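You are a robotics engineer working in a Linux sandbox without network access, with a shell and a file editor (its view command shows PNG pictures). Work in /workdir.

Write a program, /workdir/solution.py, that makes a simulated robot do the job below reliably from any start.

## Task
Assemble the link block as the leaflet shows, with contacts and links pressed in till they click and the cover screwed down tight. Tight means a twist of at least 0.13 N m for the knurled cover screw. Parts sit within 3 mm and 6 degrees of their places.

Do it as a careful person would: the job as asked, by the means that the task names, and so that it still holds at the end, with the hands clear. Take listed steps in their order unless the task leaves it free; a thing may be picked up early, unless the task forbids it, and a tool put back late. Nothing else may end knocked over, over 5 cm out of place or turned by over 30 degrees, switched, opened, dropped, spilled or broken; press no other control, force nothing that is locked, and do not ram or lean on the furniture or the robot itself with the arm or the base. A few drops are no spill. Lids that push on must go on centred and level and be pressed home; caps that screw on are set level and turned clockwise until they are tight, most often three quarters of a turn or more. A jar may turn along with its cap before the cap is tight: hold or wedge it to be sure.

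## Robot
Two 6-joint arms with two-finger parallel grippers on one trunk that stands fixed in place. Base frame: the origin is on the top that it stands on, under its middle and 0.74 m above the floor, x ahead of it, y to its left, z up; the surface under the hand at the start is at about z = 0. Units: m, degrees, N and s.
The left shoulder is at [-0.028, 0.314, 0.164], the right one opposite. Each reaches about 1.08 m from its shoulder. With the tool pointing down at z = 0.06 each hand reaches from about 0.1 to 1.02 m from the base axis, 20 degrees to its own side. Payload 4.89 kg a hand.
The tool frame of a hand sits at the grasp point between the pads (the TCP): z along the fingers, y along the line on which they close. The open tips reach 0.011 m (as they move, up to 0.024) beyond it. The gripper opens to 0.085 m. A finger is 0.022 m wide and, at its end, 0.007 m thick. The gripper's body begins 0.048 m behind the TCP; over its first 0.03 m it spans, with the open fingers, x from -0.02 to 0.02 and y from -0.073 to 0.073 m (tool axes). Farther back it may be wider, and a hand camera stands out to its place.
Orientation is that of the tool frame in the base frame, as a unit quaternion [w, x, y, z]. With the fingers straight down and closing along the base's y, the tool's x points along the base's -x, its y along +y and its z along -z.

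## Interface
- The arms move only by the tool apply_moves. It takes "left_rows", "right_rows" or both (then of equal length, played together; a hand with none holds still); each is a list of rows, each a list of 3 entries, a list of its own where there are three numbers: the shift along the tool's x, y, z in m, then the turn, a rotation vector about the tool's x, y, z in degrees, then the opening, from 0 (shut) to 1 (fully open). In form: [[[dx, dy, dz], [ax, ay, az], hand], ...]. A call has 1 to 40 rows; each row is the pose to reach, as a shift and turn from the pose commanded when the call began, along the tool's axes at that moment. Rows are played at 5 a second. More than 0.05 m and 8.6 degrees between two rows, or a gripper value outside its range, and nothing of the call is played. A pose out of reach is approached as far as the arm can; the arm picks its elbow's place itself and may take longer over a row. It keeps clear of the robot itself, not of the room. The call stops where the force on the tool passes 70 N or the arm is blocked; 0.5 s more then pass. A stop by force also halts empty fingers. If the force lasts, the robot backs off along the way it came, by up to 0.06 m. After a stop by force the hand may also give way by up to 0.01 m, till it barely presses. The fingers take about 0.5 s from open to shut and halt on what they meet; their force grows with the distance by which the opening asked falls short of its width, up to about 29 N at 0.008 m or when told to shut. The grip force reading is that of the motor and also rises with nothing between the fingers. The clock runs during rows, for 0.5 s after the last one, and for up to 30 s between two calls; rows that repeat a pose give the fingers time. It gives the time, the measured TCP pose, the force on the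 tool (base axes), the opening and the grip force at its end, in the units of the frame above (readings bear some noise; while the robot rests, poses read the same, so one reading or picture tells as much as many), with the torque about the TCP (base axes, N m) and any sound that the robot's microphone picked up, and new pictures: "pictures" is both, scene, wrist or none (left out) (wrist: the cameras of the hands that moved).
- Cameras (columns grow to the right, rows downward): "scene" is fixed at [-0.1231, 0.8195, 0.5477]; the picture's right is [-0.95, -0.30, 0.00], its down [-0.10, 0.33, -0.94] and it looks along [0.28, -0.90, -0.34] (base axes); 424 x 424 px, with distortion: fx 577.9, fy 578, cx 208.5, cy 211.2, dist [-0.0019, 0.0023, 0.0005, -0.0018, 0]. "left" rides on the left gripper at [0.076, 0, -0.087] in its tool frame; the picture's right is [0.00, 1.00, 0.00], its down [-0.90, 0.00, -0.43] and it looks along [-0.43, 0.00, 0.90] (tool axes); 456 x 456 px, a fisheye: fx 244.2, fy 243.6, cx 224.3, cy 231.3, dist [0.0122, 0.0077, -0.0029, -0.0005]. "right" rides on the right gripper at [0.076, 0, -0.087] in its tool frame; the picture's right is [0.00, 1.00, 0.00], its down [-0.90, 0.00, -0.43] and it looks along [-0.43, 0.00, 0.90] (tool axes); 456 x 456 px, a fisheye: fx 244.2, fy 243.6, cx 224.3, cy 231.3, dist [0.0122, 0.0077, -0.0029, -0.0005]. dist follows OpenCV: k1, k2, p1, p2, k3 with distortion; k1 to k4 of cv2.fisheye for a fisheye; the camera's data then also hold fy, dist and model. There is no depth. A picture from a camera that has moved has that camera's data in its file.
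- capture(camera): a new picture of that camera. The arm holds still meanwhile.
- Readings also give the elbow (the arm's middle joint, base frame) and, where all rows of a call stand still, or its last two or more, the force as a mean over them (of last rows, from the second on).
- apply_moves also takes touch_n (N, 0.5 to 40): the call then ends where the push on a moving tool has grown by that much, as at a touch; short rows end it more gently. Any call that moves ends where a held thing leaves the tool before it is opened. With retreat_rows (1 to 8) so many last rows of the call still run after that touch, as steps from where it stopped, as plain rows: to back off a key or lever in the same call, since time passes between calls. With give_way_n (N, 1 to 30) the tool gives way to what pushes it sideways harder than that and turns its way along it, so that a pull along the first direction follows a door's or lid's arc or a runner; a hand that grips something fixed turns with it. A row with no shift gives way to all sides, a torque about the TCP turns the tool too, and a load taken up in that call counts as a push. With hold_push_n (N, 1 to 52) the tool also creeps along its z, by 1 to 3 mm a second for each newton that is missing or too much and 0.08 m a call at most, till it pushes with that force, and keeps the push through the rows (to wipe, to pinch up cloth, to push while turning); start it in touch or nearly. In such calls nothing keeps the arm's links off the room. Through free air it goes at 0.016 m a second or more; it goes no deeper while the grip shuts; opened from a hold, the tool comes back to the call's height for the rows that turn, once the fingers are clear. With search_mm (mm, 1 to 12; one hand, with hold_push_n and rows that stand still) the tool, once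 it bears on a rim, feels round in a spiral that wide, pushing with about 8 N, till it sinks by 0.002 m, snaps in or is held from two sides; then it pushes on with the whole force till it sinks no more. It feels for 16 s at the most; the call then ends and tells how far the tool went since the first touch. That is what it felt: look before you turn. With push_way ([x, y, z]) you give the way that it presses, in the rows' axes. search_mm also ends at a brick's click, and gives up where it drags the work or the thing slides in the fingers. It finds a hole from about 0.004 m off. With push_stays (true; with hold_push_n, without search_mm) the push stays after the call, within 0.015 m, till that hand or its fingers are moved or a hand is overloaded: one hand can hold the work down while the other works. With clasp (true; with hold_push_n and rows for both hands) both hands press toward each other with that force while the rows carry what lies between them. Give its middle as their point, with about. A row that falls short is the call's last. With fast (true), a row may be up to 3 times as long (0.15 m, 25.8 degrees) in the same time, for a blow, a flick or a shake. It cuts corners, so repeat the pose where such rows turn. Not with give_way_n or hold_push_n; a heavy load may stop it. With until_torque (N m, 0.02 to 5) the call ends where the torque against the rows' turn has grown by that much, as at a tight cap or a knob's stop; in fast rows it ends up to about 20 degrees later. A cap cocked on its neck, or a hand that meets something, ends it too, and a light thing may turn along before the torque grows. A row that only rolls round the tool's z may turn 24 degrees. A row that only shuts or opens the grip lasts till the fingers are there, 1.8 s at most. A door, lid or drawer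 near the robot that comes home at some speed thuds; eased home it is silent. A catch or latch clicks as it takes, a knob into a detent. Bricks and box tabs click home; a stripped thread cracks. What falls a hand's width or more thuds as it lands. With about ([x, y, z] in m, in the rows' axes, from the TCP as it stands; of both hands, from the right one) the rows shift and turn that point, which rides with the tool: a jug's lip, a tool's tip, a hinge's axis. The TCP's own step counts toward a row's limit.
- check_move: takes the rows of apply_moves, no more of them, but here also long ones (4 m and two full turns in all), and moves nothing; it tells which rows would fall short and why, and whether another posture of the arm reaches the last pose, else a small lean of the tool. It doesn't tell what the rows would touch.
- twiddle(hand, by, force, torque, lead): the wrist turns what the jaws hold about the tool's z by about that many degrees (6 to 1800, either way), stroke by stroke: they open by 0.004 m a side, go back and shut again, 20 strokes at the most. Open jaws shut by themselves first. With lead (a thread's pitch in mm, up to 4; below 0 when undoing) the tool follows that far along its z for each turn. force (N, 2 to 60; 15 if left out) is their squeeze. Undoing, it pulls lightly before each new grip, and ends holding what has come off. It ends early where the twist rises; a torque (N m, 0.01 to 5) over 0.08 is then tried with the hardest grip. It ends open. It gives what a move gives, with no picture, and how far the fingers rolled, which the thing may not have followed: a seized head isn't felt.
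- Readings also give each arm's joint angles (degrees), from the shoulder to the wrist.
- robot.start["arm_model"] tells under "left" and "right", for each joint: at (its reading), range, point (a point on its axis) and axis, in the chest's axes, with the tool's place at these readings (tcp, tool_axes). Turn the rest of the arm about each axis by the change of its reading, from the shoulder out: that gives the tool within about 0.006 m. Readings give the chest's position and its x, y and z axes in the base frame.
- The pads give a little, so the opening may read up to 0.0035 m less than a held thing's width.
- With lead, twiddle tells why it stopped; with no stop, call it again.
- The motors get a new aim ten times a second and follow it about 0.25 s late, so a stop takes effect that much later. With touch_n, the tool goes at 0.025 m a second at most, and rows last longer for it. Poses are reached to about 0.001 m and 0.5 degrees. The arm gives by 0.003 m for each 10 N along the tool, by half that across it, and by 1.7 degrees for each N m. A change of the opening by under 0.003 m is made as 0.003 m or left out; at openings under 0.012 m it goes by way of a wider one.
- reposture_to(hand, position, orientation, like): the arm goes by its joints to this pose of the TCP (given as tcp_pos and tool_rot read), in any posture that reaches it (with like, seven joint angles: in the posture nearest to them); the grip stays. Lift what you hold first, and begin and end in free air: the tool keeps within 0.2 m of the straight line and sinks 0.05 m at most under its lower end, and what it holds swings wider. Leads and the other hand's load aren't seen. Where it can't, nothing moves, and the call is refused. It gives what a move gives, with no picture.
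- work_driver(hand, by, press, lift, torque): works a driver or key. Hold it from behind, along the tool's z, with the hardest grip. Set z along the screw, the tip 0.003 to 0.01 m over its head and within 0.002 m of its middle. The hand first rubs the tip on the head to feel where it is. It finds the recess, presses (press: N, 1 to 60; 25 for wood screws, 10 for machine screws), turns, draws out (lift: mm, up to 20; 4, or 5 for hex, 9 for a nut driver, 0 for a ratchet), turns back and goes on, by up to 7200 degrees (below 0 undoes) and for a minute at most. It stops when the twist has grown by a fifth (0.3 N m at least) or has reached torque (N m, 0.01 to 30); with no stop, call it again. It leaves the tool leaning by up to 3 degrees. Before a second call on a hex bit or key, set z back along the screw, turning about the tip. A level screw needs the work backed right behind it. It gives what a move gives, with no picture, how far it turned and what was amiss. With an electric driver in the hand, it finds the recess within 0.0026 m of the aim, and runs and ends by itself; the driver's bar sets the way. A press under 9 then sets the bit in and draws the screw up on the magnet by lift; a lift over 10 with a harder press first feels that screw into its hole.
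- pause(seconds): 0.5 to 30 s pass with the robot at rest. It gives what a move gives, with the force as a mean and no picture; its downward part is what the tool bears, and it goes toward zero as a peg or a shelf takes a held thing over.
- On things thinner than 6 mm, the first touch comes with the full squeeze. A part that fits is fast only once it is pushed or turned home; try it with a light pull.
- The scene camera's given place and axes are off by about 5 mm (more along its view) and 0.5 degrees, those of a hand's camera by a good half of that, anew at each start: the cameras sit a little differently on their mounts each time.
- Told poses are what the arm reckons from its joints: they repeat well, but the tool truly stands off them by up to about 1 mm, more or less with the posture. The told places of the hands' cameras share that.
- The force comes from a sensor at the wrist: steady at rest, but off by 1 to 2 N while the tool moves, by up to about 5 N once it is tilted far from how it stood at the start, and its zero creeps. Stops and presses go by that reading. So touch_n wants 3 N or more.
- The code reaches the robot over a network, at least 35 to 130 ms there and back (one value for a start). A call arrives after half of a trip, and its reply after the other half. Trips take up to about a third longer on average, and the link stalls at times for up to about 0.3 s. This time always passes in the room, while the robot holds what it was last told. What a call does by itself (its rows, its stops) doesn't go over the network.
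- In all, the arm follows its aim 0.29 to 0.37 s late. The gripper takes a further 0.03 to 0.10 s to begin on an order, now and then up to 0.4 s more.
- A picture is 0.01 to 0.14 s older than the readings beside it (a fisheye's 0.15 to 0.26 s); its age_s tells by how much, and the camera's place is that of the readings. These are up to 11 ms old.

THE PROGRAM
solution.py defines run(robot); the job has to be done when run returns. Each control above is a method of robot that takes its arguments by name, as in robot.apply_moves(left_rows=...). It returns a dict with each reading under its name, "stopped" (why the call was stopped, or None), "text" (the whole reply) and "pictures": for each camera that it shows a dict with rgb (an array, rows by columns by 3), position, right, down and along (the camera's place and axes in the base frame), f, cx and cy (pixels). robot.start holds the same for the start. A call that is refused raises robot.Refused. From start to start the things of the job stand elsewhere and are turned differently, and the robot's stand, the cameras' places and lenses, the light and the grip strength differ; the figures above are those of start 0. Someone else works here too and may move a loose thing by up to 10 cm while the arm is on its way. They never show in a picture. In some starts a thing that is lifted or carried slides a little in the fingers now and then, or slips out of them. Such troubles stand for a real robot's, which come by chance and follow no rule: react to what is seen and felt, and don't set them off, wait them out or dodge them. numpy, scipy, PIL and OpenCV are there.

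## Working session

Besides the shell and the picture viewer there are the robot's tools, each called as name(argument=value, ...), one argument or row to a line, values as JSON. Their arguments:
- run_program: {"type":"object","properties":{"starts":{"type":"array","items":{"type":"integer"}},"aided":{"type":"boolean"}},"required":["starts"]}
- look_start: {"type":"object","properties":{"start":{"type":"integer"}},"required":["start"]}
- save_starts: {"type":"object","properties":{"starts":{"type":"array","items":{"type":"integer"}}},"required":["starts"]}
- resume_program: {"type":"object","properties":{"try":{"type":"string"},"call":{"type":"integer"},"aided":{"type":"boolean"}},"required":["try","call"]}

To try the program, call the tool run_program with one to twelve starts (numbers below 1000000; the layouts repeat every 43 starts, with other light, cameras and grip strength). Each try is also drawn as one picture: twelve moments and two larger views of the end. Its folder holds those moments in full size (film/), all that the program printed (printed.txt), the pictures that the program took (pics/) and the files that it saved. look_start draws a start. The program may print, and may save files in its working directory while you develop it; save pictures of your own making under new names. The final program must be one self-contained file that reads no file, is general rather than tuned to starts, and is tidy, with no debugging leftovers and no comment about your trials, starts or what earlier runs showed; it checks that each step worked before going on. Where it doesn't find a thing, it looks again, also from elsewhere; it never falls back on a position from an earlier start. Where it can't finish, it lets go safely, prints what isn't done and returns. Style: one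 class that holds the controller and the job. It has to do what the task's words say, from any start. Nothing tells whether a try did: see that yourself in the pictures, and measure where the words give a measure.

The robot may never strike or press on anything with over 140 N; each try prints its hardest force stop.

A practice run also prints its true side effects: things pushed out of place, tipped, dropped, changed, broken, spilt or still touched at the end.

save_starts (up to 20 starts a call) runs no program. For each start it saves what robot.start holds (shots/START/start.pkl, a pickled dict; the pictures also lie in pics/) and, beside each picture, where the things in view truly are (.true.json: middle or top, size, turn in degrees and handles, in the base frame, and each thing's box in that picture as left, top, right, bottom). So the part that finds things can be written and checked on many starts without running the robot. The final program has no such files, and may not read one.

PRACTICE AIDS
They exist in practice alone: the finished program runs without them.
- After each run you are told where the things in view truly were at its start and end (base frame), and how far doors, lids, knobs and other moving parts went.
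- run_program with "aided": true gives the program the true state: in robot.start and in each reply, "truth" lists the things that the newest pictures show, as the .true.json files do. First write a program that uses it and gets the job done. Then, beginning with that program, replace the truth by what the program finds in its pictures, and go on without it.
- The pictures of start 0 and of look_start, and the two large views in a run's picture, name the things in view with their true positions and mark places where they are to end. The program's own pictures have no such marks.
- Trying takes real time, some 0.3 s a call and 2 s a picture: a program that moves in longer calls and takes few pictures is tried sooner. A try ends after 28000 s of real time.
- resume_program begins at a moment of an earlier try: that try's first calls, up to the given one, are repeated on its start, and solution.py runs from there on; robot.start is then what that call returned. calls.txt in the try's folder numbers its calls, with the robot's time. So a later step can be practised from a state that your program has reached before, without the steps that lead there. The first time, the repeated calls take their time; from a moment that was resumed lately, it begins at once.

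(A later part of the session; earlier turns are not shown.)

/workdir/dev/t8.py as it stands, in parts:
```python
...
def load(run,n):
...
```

```bash
cd /workdir && sed -n 820,1250p dev/final.py
```

```text
    def approach(self, pose):
        """Waypoints from the hub to above a hand pose; the hand turns while it is upright."""
        return [np.r_[HUB, pose[3], 0], np.r_[pose[:2], HUB[2], pose[3:]]]

    def reachable(self, transfers):
        """The first of these transfers that the arm can make."""
        known = {}
        for grip, end in transfers:
            opening = 1 if grip.opening > 0.5 else 0.5
            for goal in (grip.pose, end):
                key = (opening, *np.round(goal[:2] / 0.01), *np.round(goal[3:] / 5))
                if key not in known:
                    if opening != self.opening['left']:
                        self.fingers(opening)
                    known[key] = self.reaches(*self.approach(goal), goal, goal + [0, 0, 0.05, 0, 0])
                if not known[key]:
                    break
            else:
                return grip, end
        return None

    def resting_frames(self, part):
        """Sets of frames for a part laid on the contact tray; a barrier has to jut out over an edge."""
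        places = [((0.086, 0), 0), ((-0.086, 0), 180)] + [((x, y), 90 * np.sign(y)) for y in (-0.058, 0.058)
                                                          for x in (-0.03, 0.03)]
        if part.kind != 'barrier':
            y = 0 if part.kind == 'contact' else -0.015
            places = [((0.04, y), 180), ((-0.04, y), 0)] + [(np.multiply(at, 0.75), yaw) for at, yaw in places]
        for at, yaw in places:
            axes, middle = self.frame('contact tray', at, TRAY_TOP, yaw)
            frames, tilts = [], (90, 110, 180) if part.kind == 'screw' else (90, 110)
            for tilt, roll in product(tilts, range(90, 450, {'screw': 45, 'contact': 90}.get(part.kind, 180))):
                lying = axes @ Rotation.from_euler('YZ', [tilt, roll], degrees=True).as_matrix()
                frames.append((lying, middle - axes[:, 0] * SHAPES[part.kind][-1][3] / 2
                               - [0, 0, (self.corners(part.kind) @ lying[2]).min()]))
            yield frames

    def vacated(self, part):
        """The parts of this one's kind whose slots are free, itself among them."""
        return [other for other in self.parts if other.kind == part.kind and (other.fitted or other is part)]

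    def plan(self, part, frame):
        """A transfer that stands a part in a free slot, or else one that lays it where that can be done next."""
        upright = [self.frame(part.tray, other.slot, FEET[part.kind][0], yaw) for other in self.vacated(part)
                   for yaw in range(0, 360, 30 if SHAPES[part.kind][0][4] else 180)]

        def to_slot(grips):
            return self.reachable(self.transfers(part, [grip for grip in grips if not grip.skew], upright,
                                                 TRAY_TOP - FEET[part.kind][0] - 0.005))

        grips = self.grips(part, frame)
        transfer = to_slot(grips)
        if transfer:
            return *transfer, True
        for frames in self.resting_frames(part):
            transfer = self.reachable(self.transfers(part, grips, frames, 0.005))
            if transfer and to_slot(self.grips(part, frames[0])):
                return *transfer, False
        raise RuntimeError(f'a {part.kind} lies where the hand cannot take it')

    def transfer(self, part, frame):
        """Takes a part as it lies and sets it down in a slot or on the way there."""
        self.opening['left'] = 0.5
        self.move(np.r_[HUB, -45, 0])
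        grip, end, upright = self.plan(part, frame)
        self.log('plan', grip.pose, grip.width, grip.skew, grip.merit, end, upright)
        self.opening['left'] = grip.opening
        for waypoint in self.approach(grip.pose):
            self.move(waypoint)
        part.misses.append(grip.width)
        self.take(grip.pose, grip.width, grip.opening, 0.005)
        part.misses.clear()
        for waypoint in self.approach(grip.pose)[::-1] + self.approach(end):
            self.move(waypoint)
        if upright:
            self.insert(end, 0.008, 4)
        else:
            self.move(end + [0, 0, 0.04, 0, 0], step=0.02)
            self.lower(end[2] - 0.006, 4, 0.003)
        self.release(grip.opening)

    def retrieve(self, part, may_stay, regrip):
        """Stands a part that went astray in a slot again; true if it may stay in the block and stands there."""
        near = self.here()[:2]
        self.rise()
        self.survey()
        for _ in range(7):
            self.hover(part.tray, part.slot, CLEAR, -90, 20)
            axes, origin = self.locate(part, near)
            if part.kind == 'barrier' and axes[2, 2] < 0:
                axes, origin = axes * (1, -1, -1), origin + axes[:, 2] * SHAPES['barrier'][0][3]
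            nearest = min(self.vacated(part), key=lambda other: np.linalg.norm(self.seats(other)[0][1] - origin))
            part.slot, nearest.slot = nearest.slot, part.slot
            in_tray, in_block = [axes[2, 2] > np.cos(np.radians(tilt)) and np.linalg.norm((origin - seat)[:2]) < 0.005
                                 and origin[2] < seat[2] + proud
                                 for (_, seat), tilt, proud in zip(self.seats(part), (10, 13), (0.0045, 0.008))]
            if not regrip and (in_tray or in_block and may_stay):
                return not in_tray
            regrip = False
            try:
                self.transfer(part, (axes, origin))
            except LookupError:
                self.held = None
            near = self.here()[:2]
            self.rise(HUB[2])
            self.move(self.approach(self.here())[0])
        raise RuntimeError(f'a {part.kind} could not be stood in a slot again')

    # ------------------------------------------------------------------- job

    def survey(self):
        """Finds the things of the kit, or makes sure that they are still where they were."""
        self.travel(OVERVIEWS[0])
        for name in OUTLINES:
            pose, known = self.search(name), self.poses.get(name)
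            if pose is None and known is None:
                self.find(name)
            elif pose is not None and (known is None or np.abs(pose - known)[:2].max() > 0.003):
                self.poses[name] = pose
        if not self.raised['cover']:
            self.poses['stand'] = self.poses['cover'].copy()

    def find_wall(self):
        """Finds the wall behind the link tray by the shadow at its foot; the tray's edge if none shows."""
        edge = self.things('link tray')[0][:, 1].min()
        behind = np.array([self.poses['link tray'][0], edge - 0.035, self.level])
        image, _, xy = self.top_view(behind, (0.36, 0.07), 0.001)
        light = np.log(np.maximum(image.mean(-1), 0.05))
        steps = np.median(light[:, 4:] - light[:, :-4], 0)
        self.wall = xy[0, steps.argmax() + 2, 1] if steps.max() > 0.08 else edge
        self.log('wall', self.wall, steps.max())

    def prepare(self):
        self.move((0.38, 0.06, 0.25, 0, 0))
        for place in ((0.3, -0.27, 0.38), (0.3, -0.2, 0.64), (0.13, -0.07, 0.62)):
            self.move((*place, 0, 0), hand='right')
        self.calibrate()
        self.survey()
        self.find_wall()

    def fit_parts(self, kind, bring, secure):
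        """Brings each part of a kind to the block and secures it, fetching it back if it goes astray."""
        for part in [part for part in self.parts if part.kind == kind and not part.fitted]:
            placed = False
            for attempt in range(9):
                try:
                    if not placed:
                        self.clicked = False
                        bring(part)
                        placed = True
                    secure(part)
                    break
                except LookupError as trouble:
                    print(f'A {kind} needs another go: {trouble}.')
                    self.held = None
                    placed = self.retrieve(part, may_stay=not placed, regrip=attempt % 3 == 2)
            else:
                raise RuntimeError(f'a {kind} could not be fitted')
            part.fitted = True
            self.press_again()

    def press_again(self):
        """Presses contacts and links home once more if something was heard to pop out."""
        for _ in range(2):
            if self.popped and not self.raised['cover']:
                self.popped = False
                fitted = [part for part in self.parts if part.fitted]
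                for part in [part for part in fitted if part.kind == 'link'] or fitted:
                    self.hover('base', part.place, 0.1, -90)
                    self.press(part.place, FEET[part.kind][1] + SHAPES[part.kind][-1][3], 36)

    def bring_contact(self, part):
        self.opening['left'] = 0.3
        self.hover('contact tray', self.under_camera(part.slot, -90), 0.07, -90, height=0.11)
        image, _, xy = self.top_view(self.spot('contact tray', part.slot, 0.044), (0.04, 0.04), 0.0003)
        glint = cv2.morphologyEx(image[..., 0], cv2.MORPH_OPEN, np.ones((5, 5))) / np.median(image[..., 0])
        metal = np.maximum(self.likeness(image, 'brass'), np.clip(glint * 4 - 7, -1, 1))
        i, j, yaw, score = self.rectangles(metal, (0.0132, 0.0165), 0.0003, 0.002, 1)[0]
        self.log('contact', xy[i, j], yaw, score, xy[i, j] - self.spot('contact tray', part.slot, 0)[:2])
        tray = self.poses['contact tray']
        at, yaw = (xy[i, j] - tray[:2]) @ self.turn(tray[3]), yaw - 90 - tray[3]
        if score < 0.45 or np.linalg.norm(at - part.slot) > 0.007:
            raise LookupError('it does not stand in its hole')
        self.hover('contact tray', at, 0.06, yaw, height=0.06)
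        self.take(self.spot('contact tray', at, 0.027, yaw), 0.013, 0.3)
        self.install('base', part.place, 0.034, -90, 0, 0.02, 17, (0, 0, 0.09))

    def secure_contact(self, part):
        self.click_home(part)
        self.fill(part.place, (0.02, 0.022))

    def fit_contacts(self):
        self.fit_parts('contact', self.bring_contact, self.secure_contact)

    def slide_tray(self):
        """Draws the link tray away from the right arm's foot if the links are out of reach there."""
        for shift in np.arange(0, 0.041, 0.005):
            poses = [self.spot('link tray', slot, z, -90, 20) + [shift - 0.008, 0, 0, 0, 0]
                     for slot in LINK_SLOTS for z in (0.08, 0.025, 0.08)]
            if self.reaches(*poses):
                break
        self.log('slide', shift)
        if shift:
            self.opening['left'] = 0.17
            self.hover('link tray', BARRIER_SLOTS[1], 0.07)
            self.move(self.spot('link tray', BARRIER_SLOTS[1], 0.06))
            self.lower(self.level + 0.023, 8)
            self.fingers(0)
            self.feel([shift, 0, 0], 12, 0.003)
            self.fingers(0.17)
            self.poses['link tray'][0] += shift

    def sort_links(self):
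        """Tells by the handles' colours which link stands in which slot."""
        for at in ((0.02, 0.046), (-0.03, 0.06), (0.05, 0.08)):
            self.hover('link tray', at, CLEAR, -90, 10)
            handles = [self.top_view(self.spot('link tray', slot, 0.036), (0.012, 0.006), 0.001,
                                     self.poses['link tray'][3])[0] for slot in LINK_SLOTS]
            shares = np.array([[self.likeness(handle, colour).mean() for handle in handles] for colour in PHASES])
            self.log('colours', shares)
            phases, slots = linear_sum_assignment(-shares)
            if (shares[phases, slots] > 0).sum() >= 2:
                for part, slot in zip([part for part in self.parts if part.kind == 'link'], slots):
                    part.slot = LINK_SLOTS[slot]
                return
        raise RuntimeError('the colours of the links could not be told')

    def pick(self, part, z, width, opening, leans):
        """Takes a part from the link tray, leaning as little as the arm's reach allows; gives the lean."""
        self.opening['left'] = opening
        self.move(np.r_[self.here()[:2], max(self.here()[2], CLEAR), self.here()[3:]], step=0.02)
        for lean in leans:
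            goal = self.spot('link tray', part.slot, z, -90, lean)
            above = goal + [0, 0, CLEAR - z, 0, 0]
            if self.reaches(above, goal - [0.002, 0.002, 0, 0, 0], above + [0.005, -0.015, 0, 0, 0]):
                break
        self.hover('link tray', part.slot, 0.07, -90, lean)
        self.take(self.spot('link tray', part.slot, z, -90, lean), width, opening)
        return lean

    def bring_link(self, part):
        lean = self.pick(part, 0.0255, 0.024, 0.42, (20, 28))
        self.install('base', part.place, 0.0615, -90, lean, 0.007, 15, (0, 0, 0.1))

    def fit_links(self):
        self.opening['left'] = 0.42
        self.hover('link tray', (0.04, 0.046), CLEAR, -90, 10)
        self.slide_tray()
        self.sort_links()
        self.fit_parts('link', self.bring_link, self.click_home)

    def bring_barrier(self, part):
        lean = self.pick(part, 0.019, 0.076, 1, (0, 10, 20))
        self.install('base', part.place, 0.038, -90, lean, 0.008, 5, (0, -0.01, 0.11))
        self.rise(0.09)

    def barrier_offsets(self):
        """How far the top of each barrier stands outward of its groove; None where there is none."""
        self.hover('base', self.under_camera((0, 0), -90), 0.09, -90, height=0.09)
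        image = self.top_view(self.spot('base', (0, 0), 0.067), (0.06, 0.06), 0.0002, self.poses['base'][3])[0]
        white, offsets = np.median(image.min(-1), 0), []
        middle = len(white) // 2
        for side in (white[middle:], white[middle::-1]):
            fall = (side[:-8] - side[8:])[75:140]
            offsets.append((fall.argmax() + 79) * 0.0002 - 0.0215 if fall.max() > 0.25 else None)
        self.log('barriers', str(offsets))
        return offsets

    def secure_barrier(self, part):
        """Pinches the barriers upright for as long as they lean in their grooves."""
        grooves = GROOVES[:GROOVES.index(part.place) + 1]
        for _ in range(5):
            offsets = self.barrier_offsets()[:len(grooves)]
            if offsets[-1] is None:
                raise LookupError('it does not stand in its groove')
            leaning = [groove for groove, offset in zip(grooves, offsets) if abs(offset or 0) > 0.0008]
            if not leaning:
                break
            for _, y in leaning:
                self.opening['left'] = 0.17
                self.hover('base', (0.028, y), 0.09, height=0.09)
                self.move(self.spot('base', (0.028, y), 0.075))
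                if not self.lower(self.spot('base', (0.028, y), 0.059)[2], 4):
                    self.fingers(0)
                    self.fingers(0.17)
                self.rise(0.09)
        self.fill(part.place, (0.08, 0.008))

    def fit_barriers(self):
        self.fit_parts('barrier', self.bring_barrier, self.secure_barrier)

    def find_cover(self):
        """Finds the cover on its stand, on the block or on the bench."""
        for overview in OVERVIEWS:
            self.travel(overview)
            for height in (0, COVER_RISE + 0.002, -0.022):
                self.raised['cover'] = height
                pose = self.search('cover')
                if pose is not None:
                    self.poses['cover'] = pose
                    return
        raise RuntimeError('the cover was not found')

    def cover_lies_flat(self):
        for y in (0.05, -0.05):
            self.rise(0.1)
            self.move(self.spot('base', (0, y), 0.1, -90))
            if abs(self.press((0, y), 0.073, 5)) > 0.0023:
                return False
        return True

    def fit_cover(self):
        for _ in range(6):
            try:
                self.opening['left'] = 0.4
                self.hover('cover', self.under_camera((0, 0), 0, 0, 0.04), 0.09)
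                self.hover('cover', (0, 0), 0.07, height=0.07)
                self.take(self.spot('cover', (0, 0), 0.0275), 0.018, 0.4)
                self.install('base', (0, 0), 0.0275 + COVER_RISE, 0, 0, 0.004, 5, (0.045, 0, CLEAR))
                if self.cover_lies_flat():
                    self.raised['cover'] = COVER_RISE
                    self.poses['cover'] = self.poses['base'] + [0, 0, COVER_RISE, 0]
                    return
            except LookupError as trouble:
                print(f'The cover needs another go: {trouble}.')
                self.held = None
            self.find_cover()
        raise RuntimeError('the cover could not be fitted')

    def bring_screw(self, part):
        lean = self.pick(part, 0.0215, 0.02, 0.38, (20, 28))
        self.install('cover', part.place, 0.0375, -90, lean, 0.004, 4, (0, -0.015, 0.068))

    def twiddle(self, by, torque):
        """Turns the screw between the fingers; tells whether the twist rose."""
        stopped = self.note(self.robot.twiddle(hand='left', by=by, force=15, lead=float(np.sign(by)), torque=torque))
        self.aim['left'] = self.tool()
        return 'twist' in (stopped or '')

    def secure_screw(self, part):
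        """Turns a screw till it is tight and its head is down on the cover."""
        proud = 0.0065
        for _ in range(4):
            self.opening['left'] = 0.36
            self.hover('cover', part.place, 0.078)
            self.move(self.spot('cover', part.place, 0.053))
            self.lower(self.spot('cover', part.place, 0.0305 + min(proud, 0.0055))[2], 6)
            if abs(self.fingers(0) - 0.02) > 0.003:
                self.fingers(0.36)
                raise LookupError('it does not stand in its hole')
            tight = any(self.twiddle(900, 0.19) for _ in range(3))
            self.fingers(0.36)
            self.rise(0.11)
            self.poses['base'] = self.poses['cover'] - [0, 0, COVER_RISE, 0]
            proud = self.press(part.place, 0.086, 5)
            if tight and proud < 0.002:
                return
            if tight:
                self.fingers(0.36)
                self.lower(self.here()[2] - 0.0245 + proud, 6)
                self.twiddle(-720, 0.5)
                self.fingers(0.36)
        raise RuntimeError('a screw does not go tight')

    def fit_screws(self):
        self.fit_parts('screw', self.bring_screw, self.secure_screw)

    def withdraw(self):
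        """Sets down whatever the hand holds and takes the hand clear."""
        try:
            if self.held:
                self.put_back()
            self.travel(OVERVIEWS[0], look=False)
        except (LookupError, RuntimeError, self.robot.Refused) as trouble:
            print(f'The hand could not be taken clear: {trouble}.')

    def assemble(self):
        steps = [('finding the kit', self.prepare), ('contacts', self.fit_contacts), ('links', self.fit_links),
                 ('barriers', self.fit_barriers), ('cover', self.fit_cover), ('cover screws', self.fit_screws)]
        try:
            while steps:
                steps[0][1]()
                steps.pop(0)
            print('The link block is assembled.')
        except (LookupError, RuntimeError, self.robot.Refused) as trouble:
            print(f'Stopped, because {trouble}. Not done: {", ".join(name for name, _ in steps)}.')
        self.withdraw()


def run(robot):
    LinkBlockAssembler(robot).assemble()
```

```bash
cd /workdir && ls runs/042_start49 && grep -n "barriers" runs/042_start49/log.txt && cat dev/sum.py && cat dev/tail.py && cat dev/build.py
```

```text
calls.txt
film
film.png
log.txt
p_005.pkl
p_006.pkl
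p_008.pkl
p_010.pkl
p_011.pkl
p_012.pkl
p_014.pkl
p_016.pkl
p_017.pkl
p_024.pkl
p_036.pkl
p_037.pkl
p_044.pkl
p_055.pkl
p_056.pkl
p_063.pkl
p_075.pkl
p_076.pkl
p_083.pkl
p_094.pkl
p_095.pkl
p_102.pkl
p_113.pkl
p_114.pkl
p_121.pkl
p_131.pkl
p_137.pkl
p_144.pkl
p_148.pkl
p_155.pkl
p_167.pkl
p_174.pkl
p_186.pkl
p_193.pkl
p_205.pkl
p_212.pkl
p_219.pkl
p_220.pkl
p_226.pkl
p_230.pkl
p_237.pkl
p_243.pkl
p_244.pkl
p_250.pkl
p_251.pkl
p_257.pkl
p_258.pkl
p_264.pkl
p_265.pkl
p_271.pkl
p_272.pkl
p_280.pkl
p_281.pkl
p_287.pkl
p_305.pkl
p_312.pkl
p_318.pkl
p_333.pkl
p_340.pkl
p_346.pkl
pics
printed.txt
solution.py
299:   >> barriers [np.float64(-0.0022999999999999965), None]
309:   >> barriers [np.float64(0.00010000000000000286), None]
332:   >> barriers [np.float64(0.00010000000000000286), np.float64(0.0015000000000000013)]
342:   >> barriers [np.float64(-9.999999999999593e-05), np.float64(-0.0016999999999999967)]
352:   >> barriers [np.float64(-9.999999999999593e-05), np.float64(-0.0014999999999999979)]
362:   >> barriers [np.float64(-9.999999999999593e-05), np.float64(0.003700000000000002)]
372:   >> barriers [np.float64(-9.999999999999593e-05), np.float64(0.003100000000000002)]
"""compact summary of runs: final true errors, and notable log lines"""
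import sys,glob,re,pickle,numpy as np
def rot(a): c,s=np.cos(np.radians(a)),np.sin(np.radians(a)); return np.array([[c,-s],[s,c]])
for pat in sys.argv[1:]:
  for d in sorted(glob.glob(f'/workdir/runs/{pat}')):
    L=open(d+'/log.txt').read().split('\n'); print('==',d.split('/')[-1],'|',open(d+'/printed.txt').read().strip().replace('\n',' | ').replace(' needs another go','').replace('it slipped out of the fingers','slip')[-400:])
    fs=sorted(glob.glob(d+'/p_*.pkl')); last={}; tilts=[]
    for f in fs:
        p=pickle.load(open(f,'rb')); T=p['r'].get('truth')
        if not T: continue
        b=[t for t in T if t['name']=='blue contact base']
        if not b: continue
        b=b[0]; by=b['yaw']+90
        if 'barrier_offsets' in p['who'] or 1:
          for t in T:
            k=t['name'].split()[-1]
            if k in('contact','link','barrier','cover','screw') and t is not b:
                q=(np.array(t['centre'][:2])-b['centre'][:2])@rot(by)*1e3
                if abs(q[0])<45 and abs(q[1])<85 and t['centre'][2]<0.085:
                    key=(k,round(q[0]/22),round(q[1]/10)); last[key]=(q.round(0),round(t['centre'][2]*1e3),t['tilt'],0 if k=='screw' else round((t['yaw']-b['yaw']+90)%180-90),int(f[-7:-4]))
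    want={'contact':31,'link':50,'barrier':46,'cover':79,'screw':74}; bad=[]; n=0
    nlast=int(fs[-1][-7:-4])
    for key,(q,z,t,y,i) in last.items():
        if i<nlast-60 and key[0]!='contact': continue
        n+=1
        if abs(z-want[key[0]])>1 or t>2 or abs(y)>2: bad.append(f'{key[0]}@{q} z{z} t{t} y{y} #{i}')
    print('  parts',n,'odd',bad)
    T='\n'.join(L)
    print('  press',[round(float(x)*1e3,1) for x in re.findall(r'>> press (\S+)',T)])
    print('  barr',[re.sub(r'np.float64|[()]','',re.sub(r'-?0\.0\d+|-?\d\.\d+e-\d+',lambda m:str(round(float(m[0])*1e3,1)),x)) for x in re.findall(r'>> barriers (.*)',T)])
    print('  search',len(re.findall('search_mm',T)),'pop',len(re.findall('heard.*pop',T)),'short',re.findall(r'(#\d+) t.*out of reach',T),'minshare',min([float(x) for x in re.findall(r'>> confirm .*\] (\S+)',T)] or [0]),'locate',re.findall(r'>> locate .*\] (\S+)',T))


import pickle as _pk, sys as _sys, traceback as _tb
class _Spy:
    def __init__(s, robot):
        s._r = robot; s.start = dict({'arm_model': {'right': {'point': [[0.06, -0.42, 0]]}, 'left': {'point': [[0.06, 0.42, 0]]}}}, **robot.start); s.Refused = robot.Refused; s.n = 0; s.f = open('log.txt', 'w'); s.job = None
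    def w(s, *a):
        def f(x):
            if isinstance(x, str): return x
            try: return np.array2string(np.asarray(x, float), precision=4, suppress_small=True, max_line_width=300).replace('\n', '')
            except Exception: return str(x)
        print(*[f(x) for x in a], file=s.f, flush=True)
    def __getattr__(s, name):
        def call(**k):
            r = getattr(s._r, name)(**k); s.n += 1
            who = '<'.join([f.name for f in _tb.extract_stack()[::-1] if f.name not in ('call', 'play', 'run', '<module>', 'assemble', '<lambda>', '_run_code', '_run_module_as_main')][:3])
            if name == 'check_move':
                s.w(f'#{s.n} check', r['text'][:110].replace('\n', ' ')); return r
            extra = [l for l in r['text'].split('\n') if not l.startswith(('left_', 'right_', 'chest', 'time_s', 'left joints', 'right joints', 'pictures', 'hardest', 'stops so'))]
            q = r['left_tool_rot']; R = Rotation.from_quat([*q[1:], q[0]]).as_matrix(); tip = np.array(r['left_tcp_pos']) + R[:, 2] * TIP
            s.w(f"#{s.n} t{r['time_s']} {who}", (tip * 1e3).round(1), 'F', r['left_force'], 'o', r['left_opening'], r['left_finger_force'], {a: b for a, b in k.items() if 'rows' not in a and a != 'pictures'} or '',
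                str(extra or '').replace('the force on the tool changed by as much as was asked', 'TOUCH').replace("; the commanded pose now lies on the row's line, as far along as the tool got", ''))
            for c, p in r.get('pictures', {}).items():
                _pk.dump({'pic': p, 'r': {a: b for a, b in r.items() if a != 'pictures'}, 'who': who, 'mount': s.job.mount, 'grey': s.job.grey, 'level': s.job.level, 'poses': dict(s.job.poses), 'parts': s.job.parts, 'raised': s.job.raised, 'models': s.job.models}, open(f'p_{s.n:03d}.pkl', 'wb'))
            if r.get('pictures') and 'truth' in r:
                for t in r['truth']:
                    d = np.array(t['centre']) - tip
                    if np.hypot(*d[:2]) < 0.02 and d[2] > -0.035 and r['left_finger_force'] > 10 and 'base' not in t['name']:
                        s.w('      held', t['name'], (R.T @ d * 1e3).round(1), 'yaw', t['yaw'], 'tilt', t['tilt'])
            return r
        return call
def run(robot):
    spy = _Spy(robot); job = LinkBlockAssembler(spy); spy.job = job; job.log = lambda *a: spy.w('   >>', *a)
    try:
        DEV_ENTRY(job) if 'DEV_ENTRY' in globals() else job.assemble()
    except Exception:
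        spy.w(_tb.format_exc()); print(_tb.format_exc()[-300:])
def _restore(j, run, n):
    import glob
    f = [f for f in sorted(glob.glob(f'/workdir/runs/{run}/p_*.pkl')) if int(f[-7:-4]) <= n][-1]
    p = _pk.load(open(f, 'rb')); j.mount, j.grey, j.level, j.poses = p['mount'], p['grey'], p['level'], p['poses']
    j.wall = -0.536
    for k in ('parts', 'raised', 'models'):
        if k in p: setattr(j, k, p[k])
    for q in j.parts: q.misses = []
def _truth(j, name):
    j.play([[[0, 0, 0], [0, 0, 0], j.opening['left']]], pictures='wrist'); r = j.state
    return [t for t in r['truth'] if name in t['name'] and t['centre'][1] < 0.1]
import re
s=open('/workdir/dev/final.py').read()
s=s.replace("    def log(self, *a):\n        pass\n\n","")
s='\n'.join(l for l in s.split('\n') if not l.strip().startswith('self.log('))
assert 'self.log' not in s
compile(s,'solution.py','exec')
for i,l in enumerate(s.split('\n'),1):
    if len(l)>120: print('long',i,len(l),l[:60])
open('/workdir/solution.py','w').write(s); print(len(s.split('\n')),'lines')
```

```bash
cd /workdir && sed -n 310,385p runs/042_start49/log.txt | cut -c1-220
```

```text
#227 t430.6 move<pick<bring_barrier [ 365.5 -322.9  125.3] F [-0.1  0.5  0.1] o 0.0851 0.1  
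#228 check every row is in reach
#229 t432.2 move<travel<hover [ 323.  -420.9  124.4] F [0.  0.4 0.1] o 0.0851 0.1  
#230 t434.0 move<travel<hover [ 323.  -420.5   69.4] F [ 0.3 -0.3  0.3] o 0.0851 0.  
   >> confirm link tray [ 0.2732 -0.4234  0.0008 -0.4466] 0.6271
#231 t435.1 move<take<pick [ 322.9 -420.4   69.4] F [-0.1 -0.3  0.1] o 0.0851 0.  
#232 t438.6 feel<lower<take [ 322.9 -420.4   19.6] F [ 0.  -0.1  0.5] o 0.0851 0. {'touch_n': 6} 
#233 t440.6 fingers<take<pick [ 323.1 -420.5   19.9] F [0.5 0.2 3.2] o 0.076 32.8  
#234 t442.7 feel<take<pick [ 323.  -420.1   39.4] F [0.3 0.3 0. ] o 0.076 32.5 {'touch_n': 15} 
#235 t444.6 move<rise<take [ 323.  -420.3  125. ] F [ 0.5  0.5 -0.4] o 0.076 31.9  
#236 t446.4 move<travel<hover [ 365.4 -276.7  125. ] F [ 0.1 -0.1  0.4] o 0.076 32.4  
#237 t447.9 move<travel<hover [ 365.2 -277.   109.9] F [0.1 0.3 0.7] o 0.076 32.6  
      held white phase barrier [ 0.1  0.9 -7.1] yaw -90. tilt 0.
   >> confirm base [ 0.3649 -0.2471  0.0004  0.1152] 0.6215
#238 t449.1 move<install<bring_barrier [ 365.5 -267.5  109.8] F [ 0.1 -0.5  0.4] o 0.076 32.8  
#239 t450.6 move<insert<install [ 364.8 -267.    60.2] F [0.  0.  0.1] o 0.076 33.3  
#240 t453.1 feel<lower<insert [ 365.7 -267.5   39.1] F [ 0.5 -0.5  1. ] o 0.076 32.4 {'touch_n': 5} ["stopped in row 10 (left hand): TOUCH"]
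   >> insert [ 0.0007 -0.0004  0.0007 -0.1152  0.3242] 0. 0.
#241 t454.5 fingers<release<install [ 365.7 -267.5   39.1] F [ 0.2 -0.1  0.6] o 0.0851 0.1  
#242 t456.0 move<rise<bring_barrier [ 365.7 -267.8   89.7] F [0.2 0.  0.1] o 0.0851 0.1  
#243 t457.8 move<travel<hover [ 365.1 -322.8   90.2] F [0.2 0.3 0.3] o 0.0851 0.  
   >> confirm base [ 0.3648 -0.247  -0.0003  0.1523] 0.6228
   >> barriers [np.float64(0.00010000000000000286), np.float64(0.0015000000000000013)]
#244 t461.5 move<travel<hover [ 393.1 -267.7   89.6] F [-0.1 -0.3  0.4] o 0.0141 0.1  
   >> confirm base [ 0.3659 -0.2463 -0.0024  0.1993] 0.4367
#245 t462.7 move<secure_barrier<fit_parts [ 394.1 -266.3   72.6] F [ 0.2 -0.6  0.7] o 0.0141 0.  
#246 t464.6 feel<lower<secure_barrier [ 394.2 -266.1   56.6] F [ 0.4 -0.3  0.5] o 0.0141 0.1 {'touch_n': 4} 
#247 t465.9 fingers<secure_barrier<fit_parts [ 394.2 -266.8   56.6] F [ 0.4 -2.9  0.5] o 0.0032 28.3  
#248 t467.2 fingers<secure_barrier<fit_parts [ 393.8 -266.1   56.4] F [ 0.2 -0.1  0.7] o 0.0147 0.  
#249 t468.6 move<rise<secure_barrier [ 394.  -266.1   90.5] F [ 0.3 -0.7  0.2] o 0.0147 0.1  
#250 t472.3 move<travel<hover [ 366.1 -321.9   87.8] F [0.2 0.  0.6] o 0.0147 0.1  
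   >> confirm base [ 0.3651 -0.2469 -0.0006  0.0179] 0.6918
   >> barriers [np.float64(-9.999999999999593e-05), np.float64(-0.0016999999999999967)]
#251 t476.1 move<travel<hover [ 393.2 -267.2   89.2] F [0.  0.1 0.1] o 0.0147 0.  
   >> confirm base [ 0.3651 -0.2474 -0.0007  0.4866] 0.5361
#252 t477.2 move<secure_barrier<fit_parts [ 393.  -267.    74.2] F [0.1 0.  0.4] o 0.0147 0.  
#253 t478.9 feel<lower<secure_barrier [ 393.  -266.9   58.5] F [ 0.1 -0.2  0.5] o 0.0147 0. {'touch_n': 4} 
#254 t480.3 fingers<secure_barrier<fit_parts [ 393.  -267.2   58.7] F [ 0.6 -1.4  1. ] o 0.0032 28.  
#255 t481.6 fingers<secure_barrier<fit_parts [ 393.  -267.2   58.6] F [ 0.2 -0.7  0.8] o 0.0147 0.  
#256 t482.9 move<rise<secure_barrier [ 393.  -267.5   90.1] F [ 0.3 -0.3  0.4] o 0.0147 0.  
#257 t486.6 move<travel<hover [ 366.1 -323.5   89.2] F [ 0.3 -0.2  0.6] o 0.0147 0.1  
   >> confirm base [ 0.3649 -0.247  -0.0005  0.1171] 0.6483
   >> barriers [np.float64(-9.999999999999593e-05), np.float64(-0.0014999999999999979)]
#258 t490.4 move<travel<hover [ 393.1 -267.2   89.4] F [ 0.2 -0.4  0.9] o 0.0147 0.  
   >> confirm base [ 0.362  -0.2477 -0.0004  0.1404] 0.3685
#259 t491.6 move<secure_barrier<fit_parts [ 389.7 -267.8   74.5] F [ 0.4 -0.3  0.3] o 0.0147 0.1  
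#260 t493.3 feel<lower<secure_barrier [ 389.5 -267.5   58.6] F [ 0.  -0.4  0.5] o 0.0147 0.1 {'touch_n': 4} 
#261 t494.6 fingers<secure_barrier<fit_parts [ 389.5 -267.6   58.7] F [ 0.2 -0.4  0.8] o 0.0029 27.7  
#262 t495.9 fingers<secure_barrier<fit_parts [ 389.5 -267.6   58.6] F [ 0.2 -0.2  0.4] o 0.0147 0.  
#263 t497.2 move<rise<secure_barrier [ 389.6 -267.8   90.3] F [0.3 0.3 0.5] o 0.0147 0.1  
#264 t501.0 move<travel<hover [ 362.  -323.4   89.8] F [0.2 0.1 0.3] o 0.0147 0.  
   >> confirm base [ 0.3649 -0.247  -0.0005  0.126 ] 0.5798
   >> barriers [np.float64(-9.999999999999593e-05), np.float64(0.003700000000000002)]
#265 t504.8 move<travel<hover [ 392.7 -266.7   89.6] F [ 0.4 -0.5  0.3] o 0.0147 0.  
   >> confirm base [ 0.3621 -0.2477 -0.0003  0.1227] 0.3669
#266 t505.9 move<secure_barrier<fit_parts [ 390.6 -267.4   74.9] F [ 0.3 -0.2  0.4] o 0.0147 0.1  
#267 t507.8 feel<lower<secure_barrier [ 390.5 -267.3   58.5] F [ 0.5 -0.4  0.4] o 0.0147 0.1 {'touch_n': 4} 
#268 t509.2 fingers<secure_barrier<fit_parts [ 390.5 -267.4   58.9] F [ 0.5 -1.5  1.5] o 0.0032 27.5  
#269 t510.5 fingers<secure_barrier<fit_parts [ 390.4 -267.2   58.5] F [ 0.  -0.5  1.1] o 0.0147 0.1  
#270 t511.9 move<rise<secure_barrier [ 390.3 -267.4   90.2] F [-0.1 -0.6  0.5] o 0.0147 0.  
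#271 t515.6 move<travel<hover [ 362.1 -323.3   89.7] F [0.5 0.2 0.5] o 0.0147 0.1  
   >> confirm base [ 0.3647 -0.2472 -0.0004  0.1475] 0.6163
   >> barriers [np.float64(-9.999999999999593e-05), np.float64(0.003100000000000002)]
#272 t519.4 move<travel<hover [ 392.8 -266.9   89.7] F [ 0.4 -0.8  0.8] o 0.0147 0.1  
   >> confirm base [ 0.3653 -0.2473 -0.0008  0.3666] 0.5072
#273 t520.5 move<secure_barrier<fit_parts [ 392.9 -267.4   74.2] F [ 0.1 -0.5  1. ] o 0.0147 0.  
#274 t522.2 feel<lower<secure_barrier [ 393.3 -267.4   57.9] F [ 0.  -0.3  0.7] o 0.0147 0.1 {'touch_n': 4} 
#275 t523.6 fingers<secure_barrier<fit_parts [ 393.3 -267.6   58. ] F [ 0.4 -1.1  1.4] o 0.0032 27.8  
#276 t524.9 fingers<secure_barrier<fit_parts [ 393.8 -267.    57.9] F [ 0.1 -0.4  0.8] o 0.0147 0.1  
#277 t526.2 move<rise<secure_barrier [ 394.  -267.1   89.6] F [-0.3 -0.5  0.4] o 0.0147 0.  
#278 t527.5 move<rise<travel [ 394.1 -267.2  124.9] F [ 0.4 -0.3  0.1] o 0.0339 0.  
#279 t529.3 move<travel<hover [ 249.  -221.   124.9] F [ 0.6 -0.1  0.3] o 0.0339 0.1  
#280 t530.8 move<travel<hover [ 250.  -220.6   89.3] F [0.  0.3 1. ] o 0.0339 0.  
   >> confirm cover [ 0.2138 -0.2207 -0.0004 -0.1909] 0.8384
#281 t532.3 move<travel<hover [ 214.4 -220.6   69.5] F [ 0.6 -0.7  0.5] o 0.0339 0.1  
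   >> confirm cover [ 0.2144 -0.2208 -0.0004 -0.2017] 0.76
```

```bash
cd /workdir && cat > dev/barr.py <<'EOF'
import sys,glob,pickle,numpy as np
def rot(a): c,s=np.cos(np.radians(a)),np.sin(np.radians(a)); return np.array([[c,-s],[s,c]])
for d in sorted(glob.glob('/workdir/runs/'+sys.argv[1])):
    print('==',d)
    for f in sorted(glob.glob(d+'/p_*.pkl')):
        p=pickle.load(open(f,'rb')); T=p['r'].get('truth')
        if not T: continue
        b=[t for t in T if t['name']=='blue contact base']
        if not b: continue
        b=b[0]; by=b['yaw']+90
        out=[]
        for t in T:
            if 'barrier' in t['name']:
                q=(np.array(t['centre'][:2])-b['centre'][:2])@rot(by)*1e3
                if abs(q[0])<45 and abs(q[1])<85 and t['centre'][2]<0.06:
                    out.append(f"{q.round(1)} z{t['centre'][2]*1e3:.1f} tilt{t['tilt']} yaw{round((t['yaw']-b['yaw']+90)%180-90)}")
        if out: print(f[-7:-4],p['who'][:40],out)
EOF
python3 dev/barr.py 042_start49
```

```text
== /workdir/runs/042_start49
219 move<travel<hover ['[-1. 19.] z46.0 tilt3 yaw0']
220 move<travel<hover ['[-1. 19.] z46.0 tilt3 yaw0']
226 move<travel<hover ['[-1. 20.] z46.0 tilt0 yaw0']
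230 move<travel<hover ['[-1. 20.] z46.0 tilt0 yaw0']
237 move<travel<hover ['[-1. 20.] z46.0 tilt0 yaw0']
243 move<travel<hover ['[-1. 20.] z46.0 tilt0 yaw0', '[ -1. -21.] z46.0 tilt2 yaw0']
244 move<travel<hover ['[-1. 20.] z46.0 tilt0 yaw0', '[ -1. -21.] z46.0 tilt2 yaw0']
250 move<travel<hover ['[-1. 20.] z46.0 tilt0 yaw0', '[ -1. -19.] z46.0 tilt3 yaw0']
251 move<travel<hover ['[-1. 20.] z46.0 tilt0 yaw0', '[ -1. -19.] z46.0 tilt3 yaw0']
257 move<travel<hover ['[-1. 20.] z46.0 tilt0 yaw0', '[  0. -19.] z46.0 tilt3 yaw0']
258 move<travel<hover ['[-1. 20.] z46.0 tilt0 yaw0', '[  0. -19.] z46.0 tilt3 yaw0']
264 move<travel<hover ['[-1. 20.] z46.0 tilt0 yaw0', '[  0. -22.] z46.0 tilt6 yaw0']
265 move<travel<hover ['[-1. 20.] z46.0 tilt0 yaw0', '[  0. -22.] z46.0 tilt6 yaw0']
271 move<travel<hover ['[-1. 20.] z46.0 tilt0 yaw0', '[  0. -21.] z46.0 tilt5 yaw0']
272 move<travel<hover ['[-1. 20.] z46.0 tilt0 yaw0', '[  0. -21.] z46.0 tilt5 yaw0']
280 move<travel<hover ['[-1. 20.] z46.0 tilt0 yaw0', '[  0. -21.] z46.0 tilt3 yaw0']
281 move<travel<hover ['[-1. 20.] z46.0 tilt0 yaw0', '[  0. -21.] z46.0 tilt3 yaw0']
287 move<travel<hover ['[-1. 20.] z46.0 tilt0 yaw0', '[  0. -21.] z46.0 tilt3 yaw0']
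305 move<travel<hover ['[-1. 20.] z46.0 tilt0 yaw0', '[  0. -21.] z46.0 tilt3 yaw0']
312 move<travel<hover ['[-1. 20.] z46.0 tilt0 yaw0', '[  0. -21.] z46.0 tilt3 yaw0']
318 move<travel<hover ['[ 0. 20.] z46.0 tilt0 yaw0', '[  0. -21.] z46.0 tilt4 yaw0']
333 move<travel<hover ['[ 0.3 20. ] z46.0 tilt0 yaw-1', '[ -0.4 -22. ] z46.0 tilt6 yaw0']
340 move<travel<hover ['[ 0.3 20. ] z46.0 tilt0 yaw-1', '[ -0.4 -22. ] z46.0 tilt6 yaw0']
346 move<travel<hover ['[ 0. 20.] z46.0 tilt0 yaw0', '[  0. -22.] z46.0 tilt6 yaw0']
```

```bash
cd /workdir && cat > dev/barr2.py <<'EOF'
import sys,glob,pickle,numpy as np
def rot(a): c,s=np.cos(np.radians(a)),np.sin(np.radians(a)); return np.array([[c,-s],[s,c]])
for pat in sys.argv[1:]:
 for d in sorted(glob.glob('/workdir/runs/'+pat)):
    S={1:[],-1:[]}
    for f in sorted(glob.glob(d+'/p_*.pkl')):
        p=pickle.load(open(f,'rb')); T=p['r'].get('truth')
        if not T: continue
        b=[t for t in T if t['name']=='blue contact base']
        if not b: continue
        b=b[0]; by=b['yaw']+90
        for t in T:
            if 'barrier' in t['name']:
                q=(np.array(t['centre'][:2])-b['centre'][:2])@rot(by)*1e3
                if abs(q[0])<45 and abs(q[1])<85 and t['centre'][2]<0.05:
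                    s=int(np.sign(q[1]))
                    S[s].append(('+' if abs(q[1])>20.3 else '-' if abs(q[1])<19.7 else '')+str(t['tilt']))
    if S[1]: print(d.split('/')[-1],' '.join(S[1]),' || ',' '.join(S[-1]))
EOF
python3 dev/barr2.py '02[5-9]*' '03*' '04*'
```

```text
025_start13 +6 +6 +6 2 0 0 0 0 0 0 0 -1 -1 -1 -1 -1 0 0 0 1 0 0 0 0 0 0 0 0 0 0 0 0 0 1 0 0 0 0 -6 -6 -6 -6 -6 1 -0 -0 -0 -0 0 0 0 -0 -0 -0 -0 -0 0 0 0 -0 0 0 0 -1 0 0 0 0 0 0 0 0 0 0 0 -1 +6 +6 +6 1 -0 -0 -0 -6 -6 -6 -6 +2 +2 +2 +2 +2 +2 +2 +2 +2 2 2 3 -3 -3 -3 +2 +2 +2 +2 +1 +0 +0 +0 0 +5 +5 +5 +1 -4 -4 -4 +1 -6 -6 -6 +2 3 3 -3 -4 -4 -4 +1 0 0 0 0 0 0 0 0 2 2 2 +1 +0 +0 +0 +0 +0 +0 -5 -5 -5 +1 +0 +0 +0 0 0 0 0 0 0 1 +2 +2 +2 +1 0 0 0 +0 +0 +0 +0 0 0 0 0 1 0 0 0 0 0 0 0 0 -3  ||  
031_start10 0 0 0 0 0 0 0 0 0 0 0 0 0  ||  0 0 0 0 0 0 0 0 0 0
031_start13 0 0 0 0 0 0 0 0 0 0 0 0 0  ||  0 0 0 0 0 0 0 0 0 0
031_start14 2 2 2 0 0 0 0 0 0 0 0 0 0  ||  2 2 2 2 2 2 -0 -0 -0 -0
031_start15 +3 +3 0 0 0 0 0 0 0 0 0 0 0 0 0 0 0  ||  +6 +6 0 0 0 0 0 0 0 0 0 0
031_start17 -2 -2 -2 -2 -2 -2 -2 -2 -2 -2 -2 -2 -2 -2 -2 -2 -4 -4 -5  ||  +3 +3 -5 -5 0 0 0 0 0 0 0 0 0 0
031_start18 -6 -6 -3 -3 -3 -4 -4 -3 -3 -1 -1 -1 -1 0 0 -0 0 0 0  ||  0 0 0 0 0 0 0 0 0 0 0 0 0 0
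031_start2 -1 -1 -1 -0 -0 -0 -0 -0 -0 -0 -0 -0 -0  ||  0 0 0 0 0 0 0 0 0 0
034_start19 0 0 0 0 0 0 0 0 0 0 0 0 0 0 0 0 0 0 0 0 0 0 0 0 0 0 0 0 0 0 0 0 0 0 0 0 0 0 0 0 0 0 0 0 0 0 0 0 0 0 0 0 0 0 0 0 0 -0  ||  0 0 0 0 0 0 0 0 0 0 0 0 0 0 0 0 0 0 0 0 0 0 0 0 0 0 0 0 0 0 0 0 0 0 0 0 0 0 0 0 0 0 0 0 0 0 0 0
034_start24 -3 -3 0 0 0 0 0 0 0 0 0 0 0 0 0 0 0 0 0 0 0 0 0 0 0 0 0 0 0 0 0 0 0 0 0 0 0 0 0  ||  -3 -3 +3 +3 +3 +3 0 0 0 0 0 0 0 0 0 0 0 0 0 0 0 0 0 0 0 0 0
034_start25 -4 -4 0 0 0 0 0 0 0 0 0 0 0 0 0 0 0 0 0 0 0 0 0 0 0  ||  0 0 0 0 0 0 0 0 0 0 0 0 0
034_start26 -6 -6 -6 -6 -6 -6 +0 +0 +0 +0 +0 +0 +0 +0 +0 +0 -0 -0 -0 -0 -0 -0 -0 -0 -0 -0 -0 -0 -0 -0 -0 -0 -0 -0 -0  ||  -2 -2 -2 -2 -2 -2 -2 -2 -2 -2 -2 -2 0 0 0 0 0 0 0
035_start26 -0 -0 -0 -0 -0 -0  ||  0 0 0 0 0 0
038_start26 -0 -0 -0 -0 -0 1  ||  0 0 0 0 -0 -0 -0
039_start28 0 0 0 0 0 0 0 0 0 0 0 0 0 0 0  ||  +6 +6 0 0 0 0 0 0 0 0 0 0
039_start29 0 0 0 0 0 0 0 0 0 0 0 0 0 0 0  ||  +6 +6 0 0 0 0 0 0 0 0 0 0
039_start30 0 0 0 -0 -0 -0 -0 -0 -0 -0 -0 -0 0 0 0  ||  +5 +5 0 0 0 0 0 0 0 0 0 0
039_start31 0 0 0 0 0 0 0 0 0 0 0 0 -0  ||  0 0 0 0 0 0 0 0 0 0
039_start32 -0 -0 -0 -0 -0 -0 -0 -0 -0 -0 -0 0 0 0 0  ||  +4 +4 0 0 0 0 0 0 -0 0 0 0
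039_start33 0 0 0 0 0 0 0 -0 -0 -0 0 0 0  ||  0 0 0 0 0 0 0 0 0 0
039_start34 +0 +0 +0 +0 +0 +0 +0 +0 +0 +0 +0 +0 -0  ||  -0 -0 -0 -0 -0 -0 -0 +0 +0 +0
039_start35 0 0 0 0 0 0 0 0 0 0 0 0 -0  ||  0 0 0 0 0 0 0 -0 -0 0
040_start28 0 0 0 0 0 0 0 0 +0 +0 +0 +0 0 0 0 0  ||  0 0 0 0 0 0 0 0 -0 -0 -0 -0 0 0 0 0
041_start36 0 0 0 0 0 0 0 0 0 0 0 0 0 0 0 0 0 0 0 0 0 0 0 0 0 0 0 0 0 0 0 0 0 0 0 0 0 0 0 0 0 0 0 0 0 0 0 0  ||  -0 -0 -0 -0 -0 -0 -0 -0 -0 -0 -0 -0 -0 -0 -0 -0 -0 -0 -0 -0 -0 -0 -0 -0 -0 -0 -0 -0 -0 -0 -0 -0 -0 -0 -0 -0 -0 -0 -0 -0 -0 0 -0 -0 -0
041_start37 0 0 0 0 0 0 0 0 0 0 0 0 0 0 0 0 0 0 0 0 0 0 0 0 0 0 0 0 0  ||  +4 +4 0 0 0 0 0 0 0 0 0 0 0 0 0 0 0 0 0 0 0 0 0 0 0 0
041_start39 +6 +6 0 0 0 0 0 0 0 0 0 0 0 0 0 0 0 0 0 0 0 0 0 0 -0 -0 -0 -0 -0 -0 -0 -0 -0 -0 -0 -0 -0 -0 -0 -0 -0 -0 -0 -0 -0 -0 -0 -0 -0 -0 -0 0 0 0 0 0 0 0 0 0 0  ||  +6 +6 +5 +5 +2 +2 +3 +3 -1 -1 -1 -1 0 0 0 0 0 0 0 0 0 0 0 0 0 0 0 0 0 0 0 0 0 0 0 0 0 0 0 0 0 0 0 0 0 0 0 0 0
041_start46 0 0 0 0 0 0 0 0 0 0 0 0 0 0 0 0  ||  0 0 0 0 0 0 0 0 0 0 0 0 0
041_start47 +3 +3 2 2 2 2 +0 +0 +0 +0 +0 +0 +0 +0 +0 +0 +0 +0 +0 +0 +0 +0 +0 +0 +0 +0 +0 +0 +0 +0  ||  0 0 0 0 0 0 0 0 0 0 0 0 0 0 0 0 0 0 0 0 0
041_start48 -6 -6 0 0 0 0 0 0 0 0 0 0 0 0 0 0 0 0 0 0 0 0 0 0 0  ||  -3 -3 0 0 0 0 0 0 0 0 0 0 0
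042_start49 -3 -3 0 0 0 0 0 0 0 0 0 0 0 0 0 0 0 0 0 0 0 0 0 0  ||  +2 +2 -3 -3 -3 -3 +6 +6 +5 +5 +3 +3 +3 +3 +3 +4 +6 +6 +6
042_start50 0 0 0 0 0 0 0 0 0 0 0 0 0  ||  -0 -0 -0 -0 -0 -0 -0 -0 -0 -0
042_start51 0 0 0 0 0 0 0 0 0 0 0 0 0 0 -0 -0 -0  ||  +5 +5 -2 -2 -0 -0 -0 -0 -0 -0 -0 +0 +0 +0
042_start52 0 0 0 0 0 0 0 0 0 0 0 0 0  ||  0 0 0 0 0 0 0 0 0 0
042_start53 -4 -4 0 0 0 0 0 0 0 0 0 0 0 0 0 0 0 0 0  ||  -4 -4 2 2 0 0 0 0 0 0 0 -0 -0 -0
042_start54 -2 -2 -0 -0 -0 -0 -0 -0 -0 -0 -0 -0 -0 -0 -0 -0 -0  ||  +4 +4 +0 +0 +0 +0 +0 +0 +0 +0 +0 -0
042_start55 0 0 0 0 0 0 0 0 0 0 0 0 0  ||  0 0 0 0 0 0 0 -0 -0 -0
042_start56 +5 +5 +5 +5 -2 -2 0 0 0 0 0 0 0 0 0 0 0 0 0  ||  0 0 0 0 0 0 0 0 0 0
042_start57 +4 +4 -4 -4 +0 +0 +0 +0 +0 +0 +0 +0 +0 +0 0 0 0  ||  0 0 0 0 0 0 0 0 0 0
042_start58 0 0 0 0 0 0 0 0 0 0 0 0 0  ||  0 0 0 0 0 0 0 0 0 0
042_start59 -6 -6 -0 -0 -0 -0 -0 -0 -0 -0 -0 -0 -0 -0 +0 +0 +0  ||  -6 -6 0 0 0 0 0 0 0 0 0 -0
042_start60 -0 -0 -0 -0 -0 -0 -0 -0 -0 -0 -0 -0 -0  ||  0 0 0 0 0 0 0 0 0 0
```

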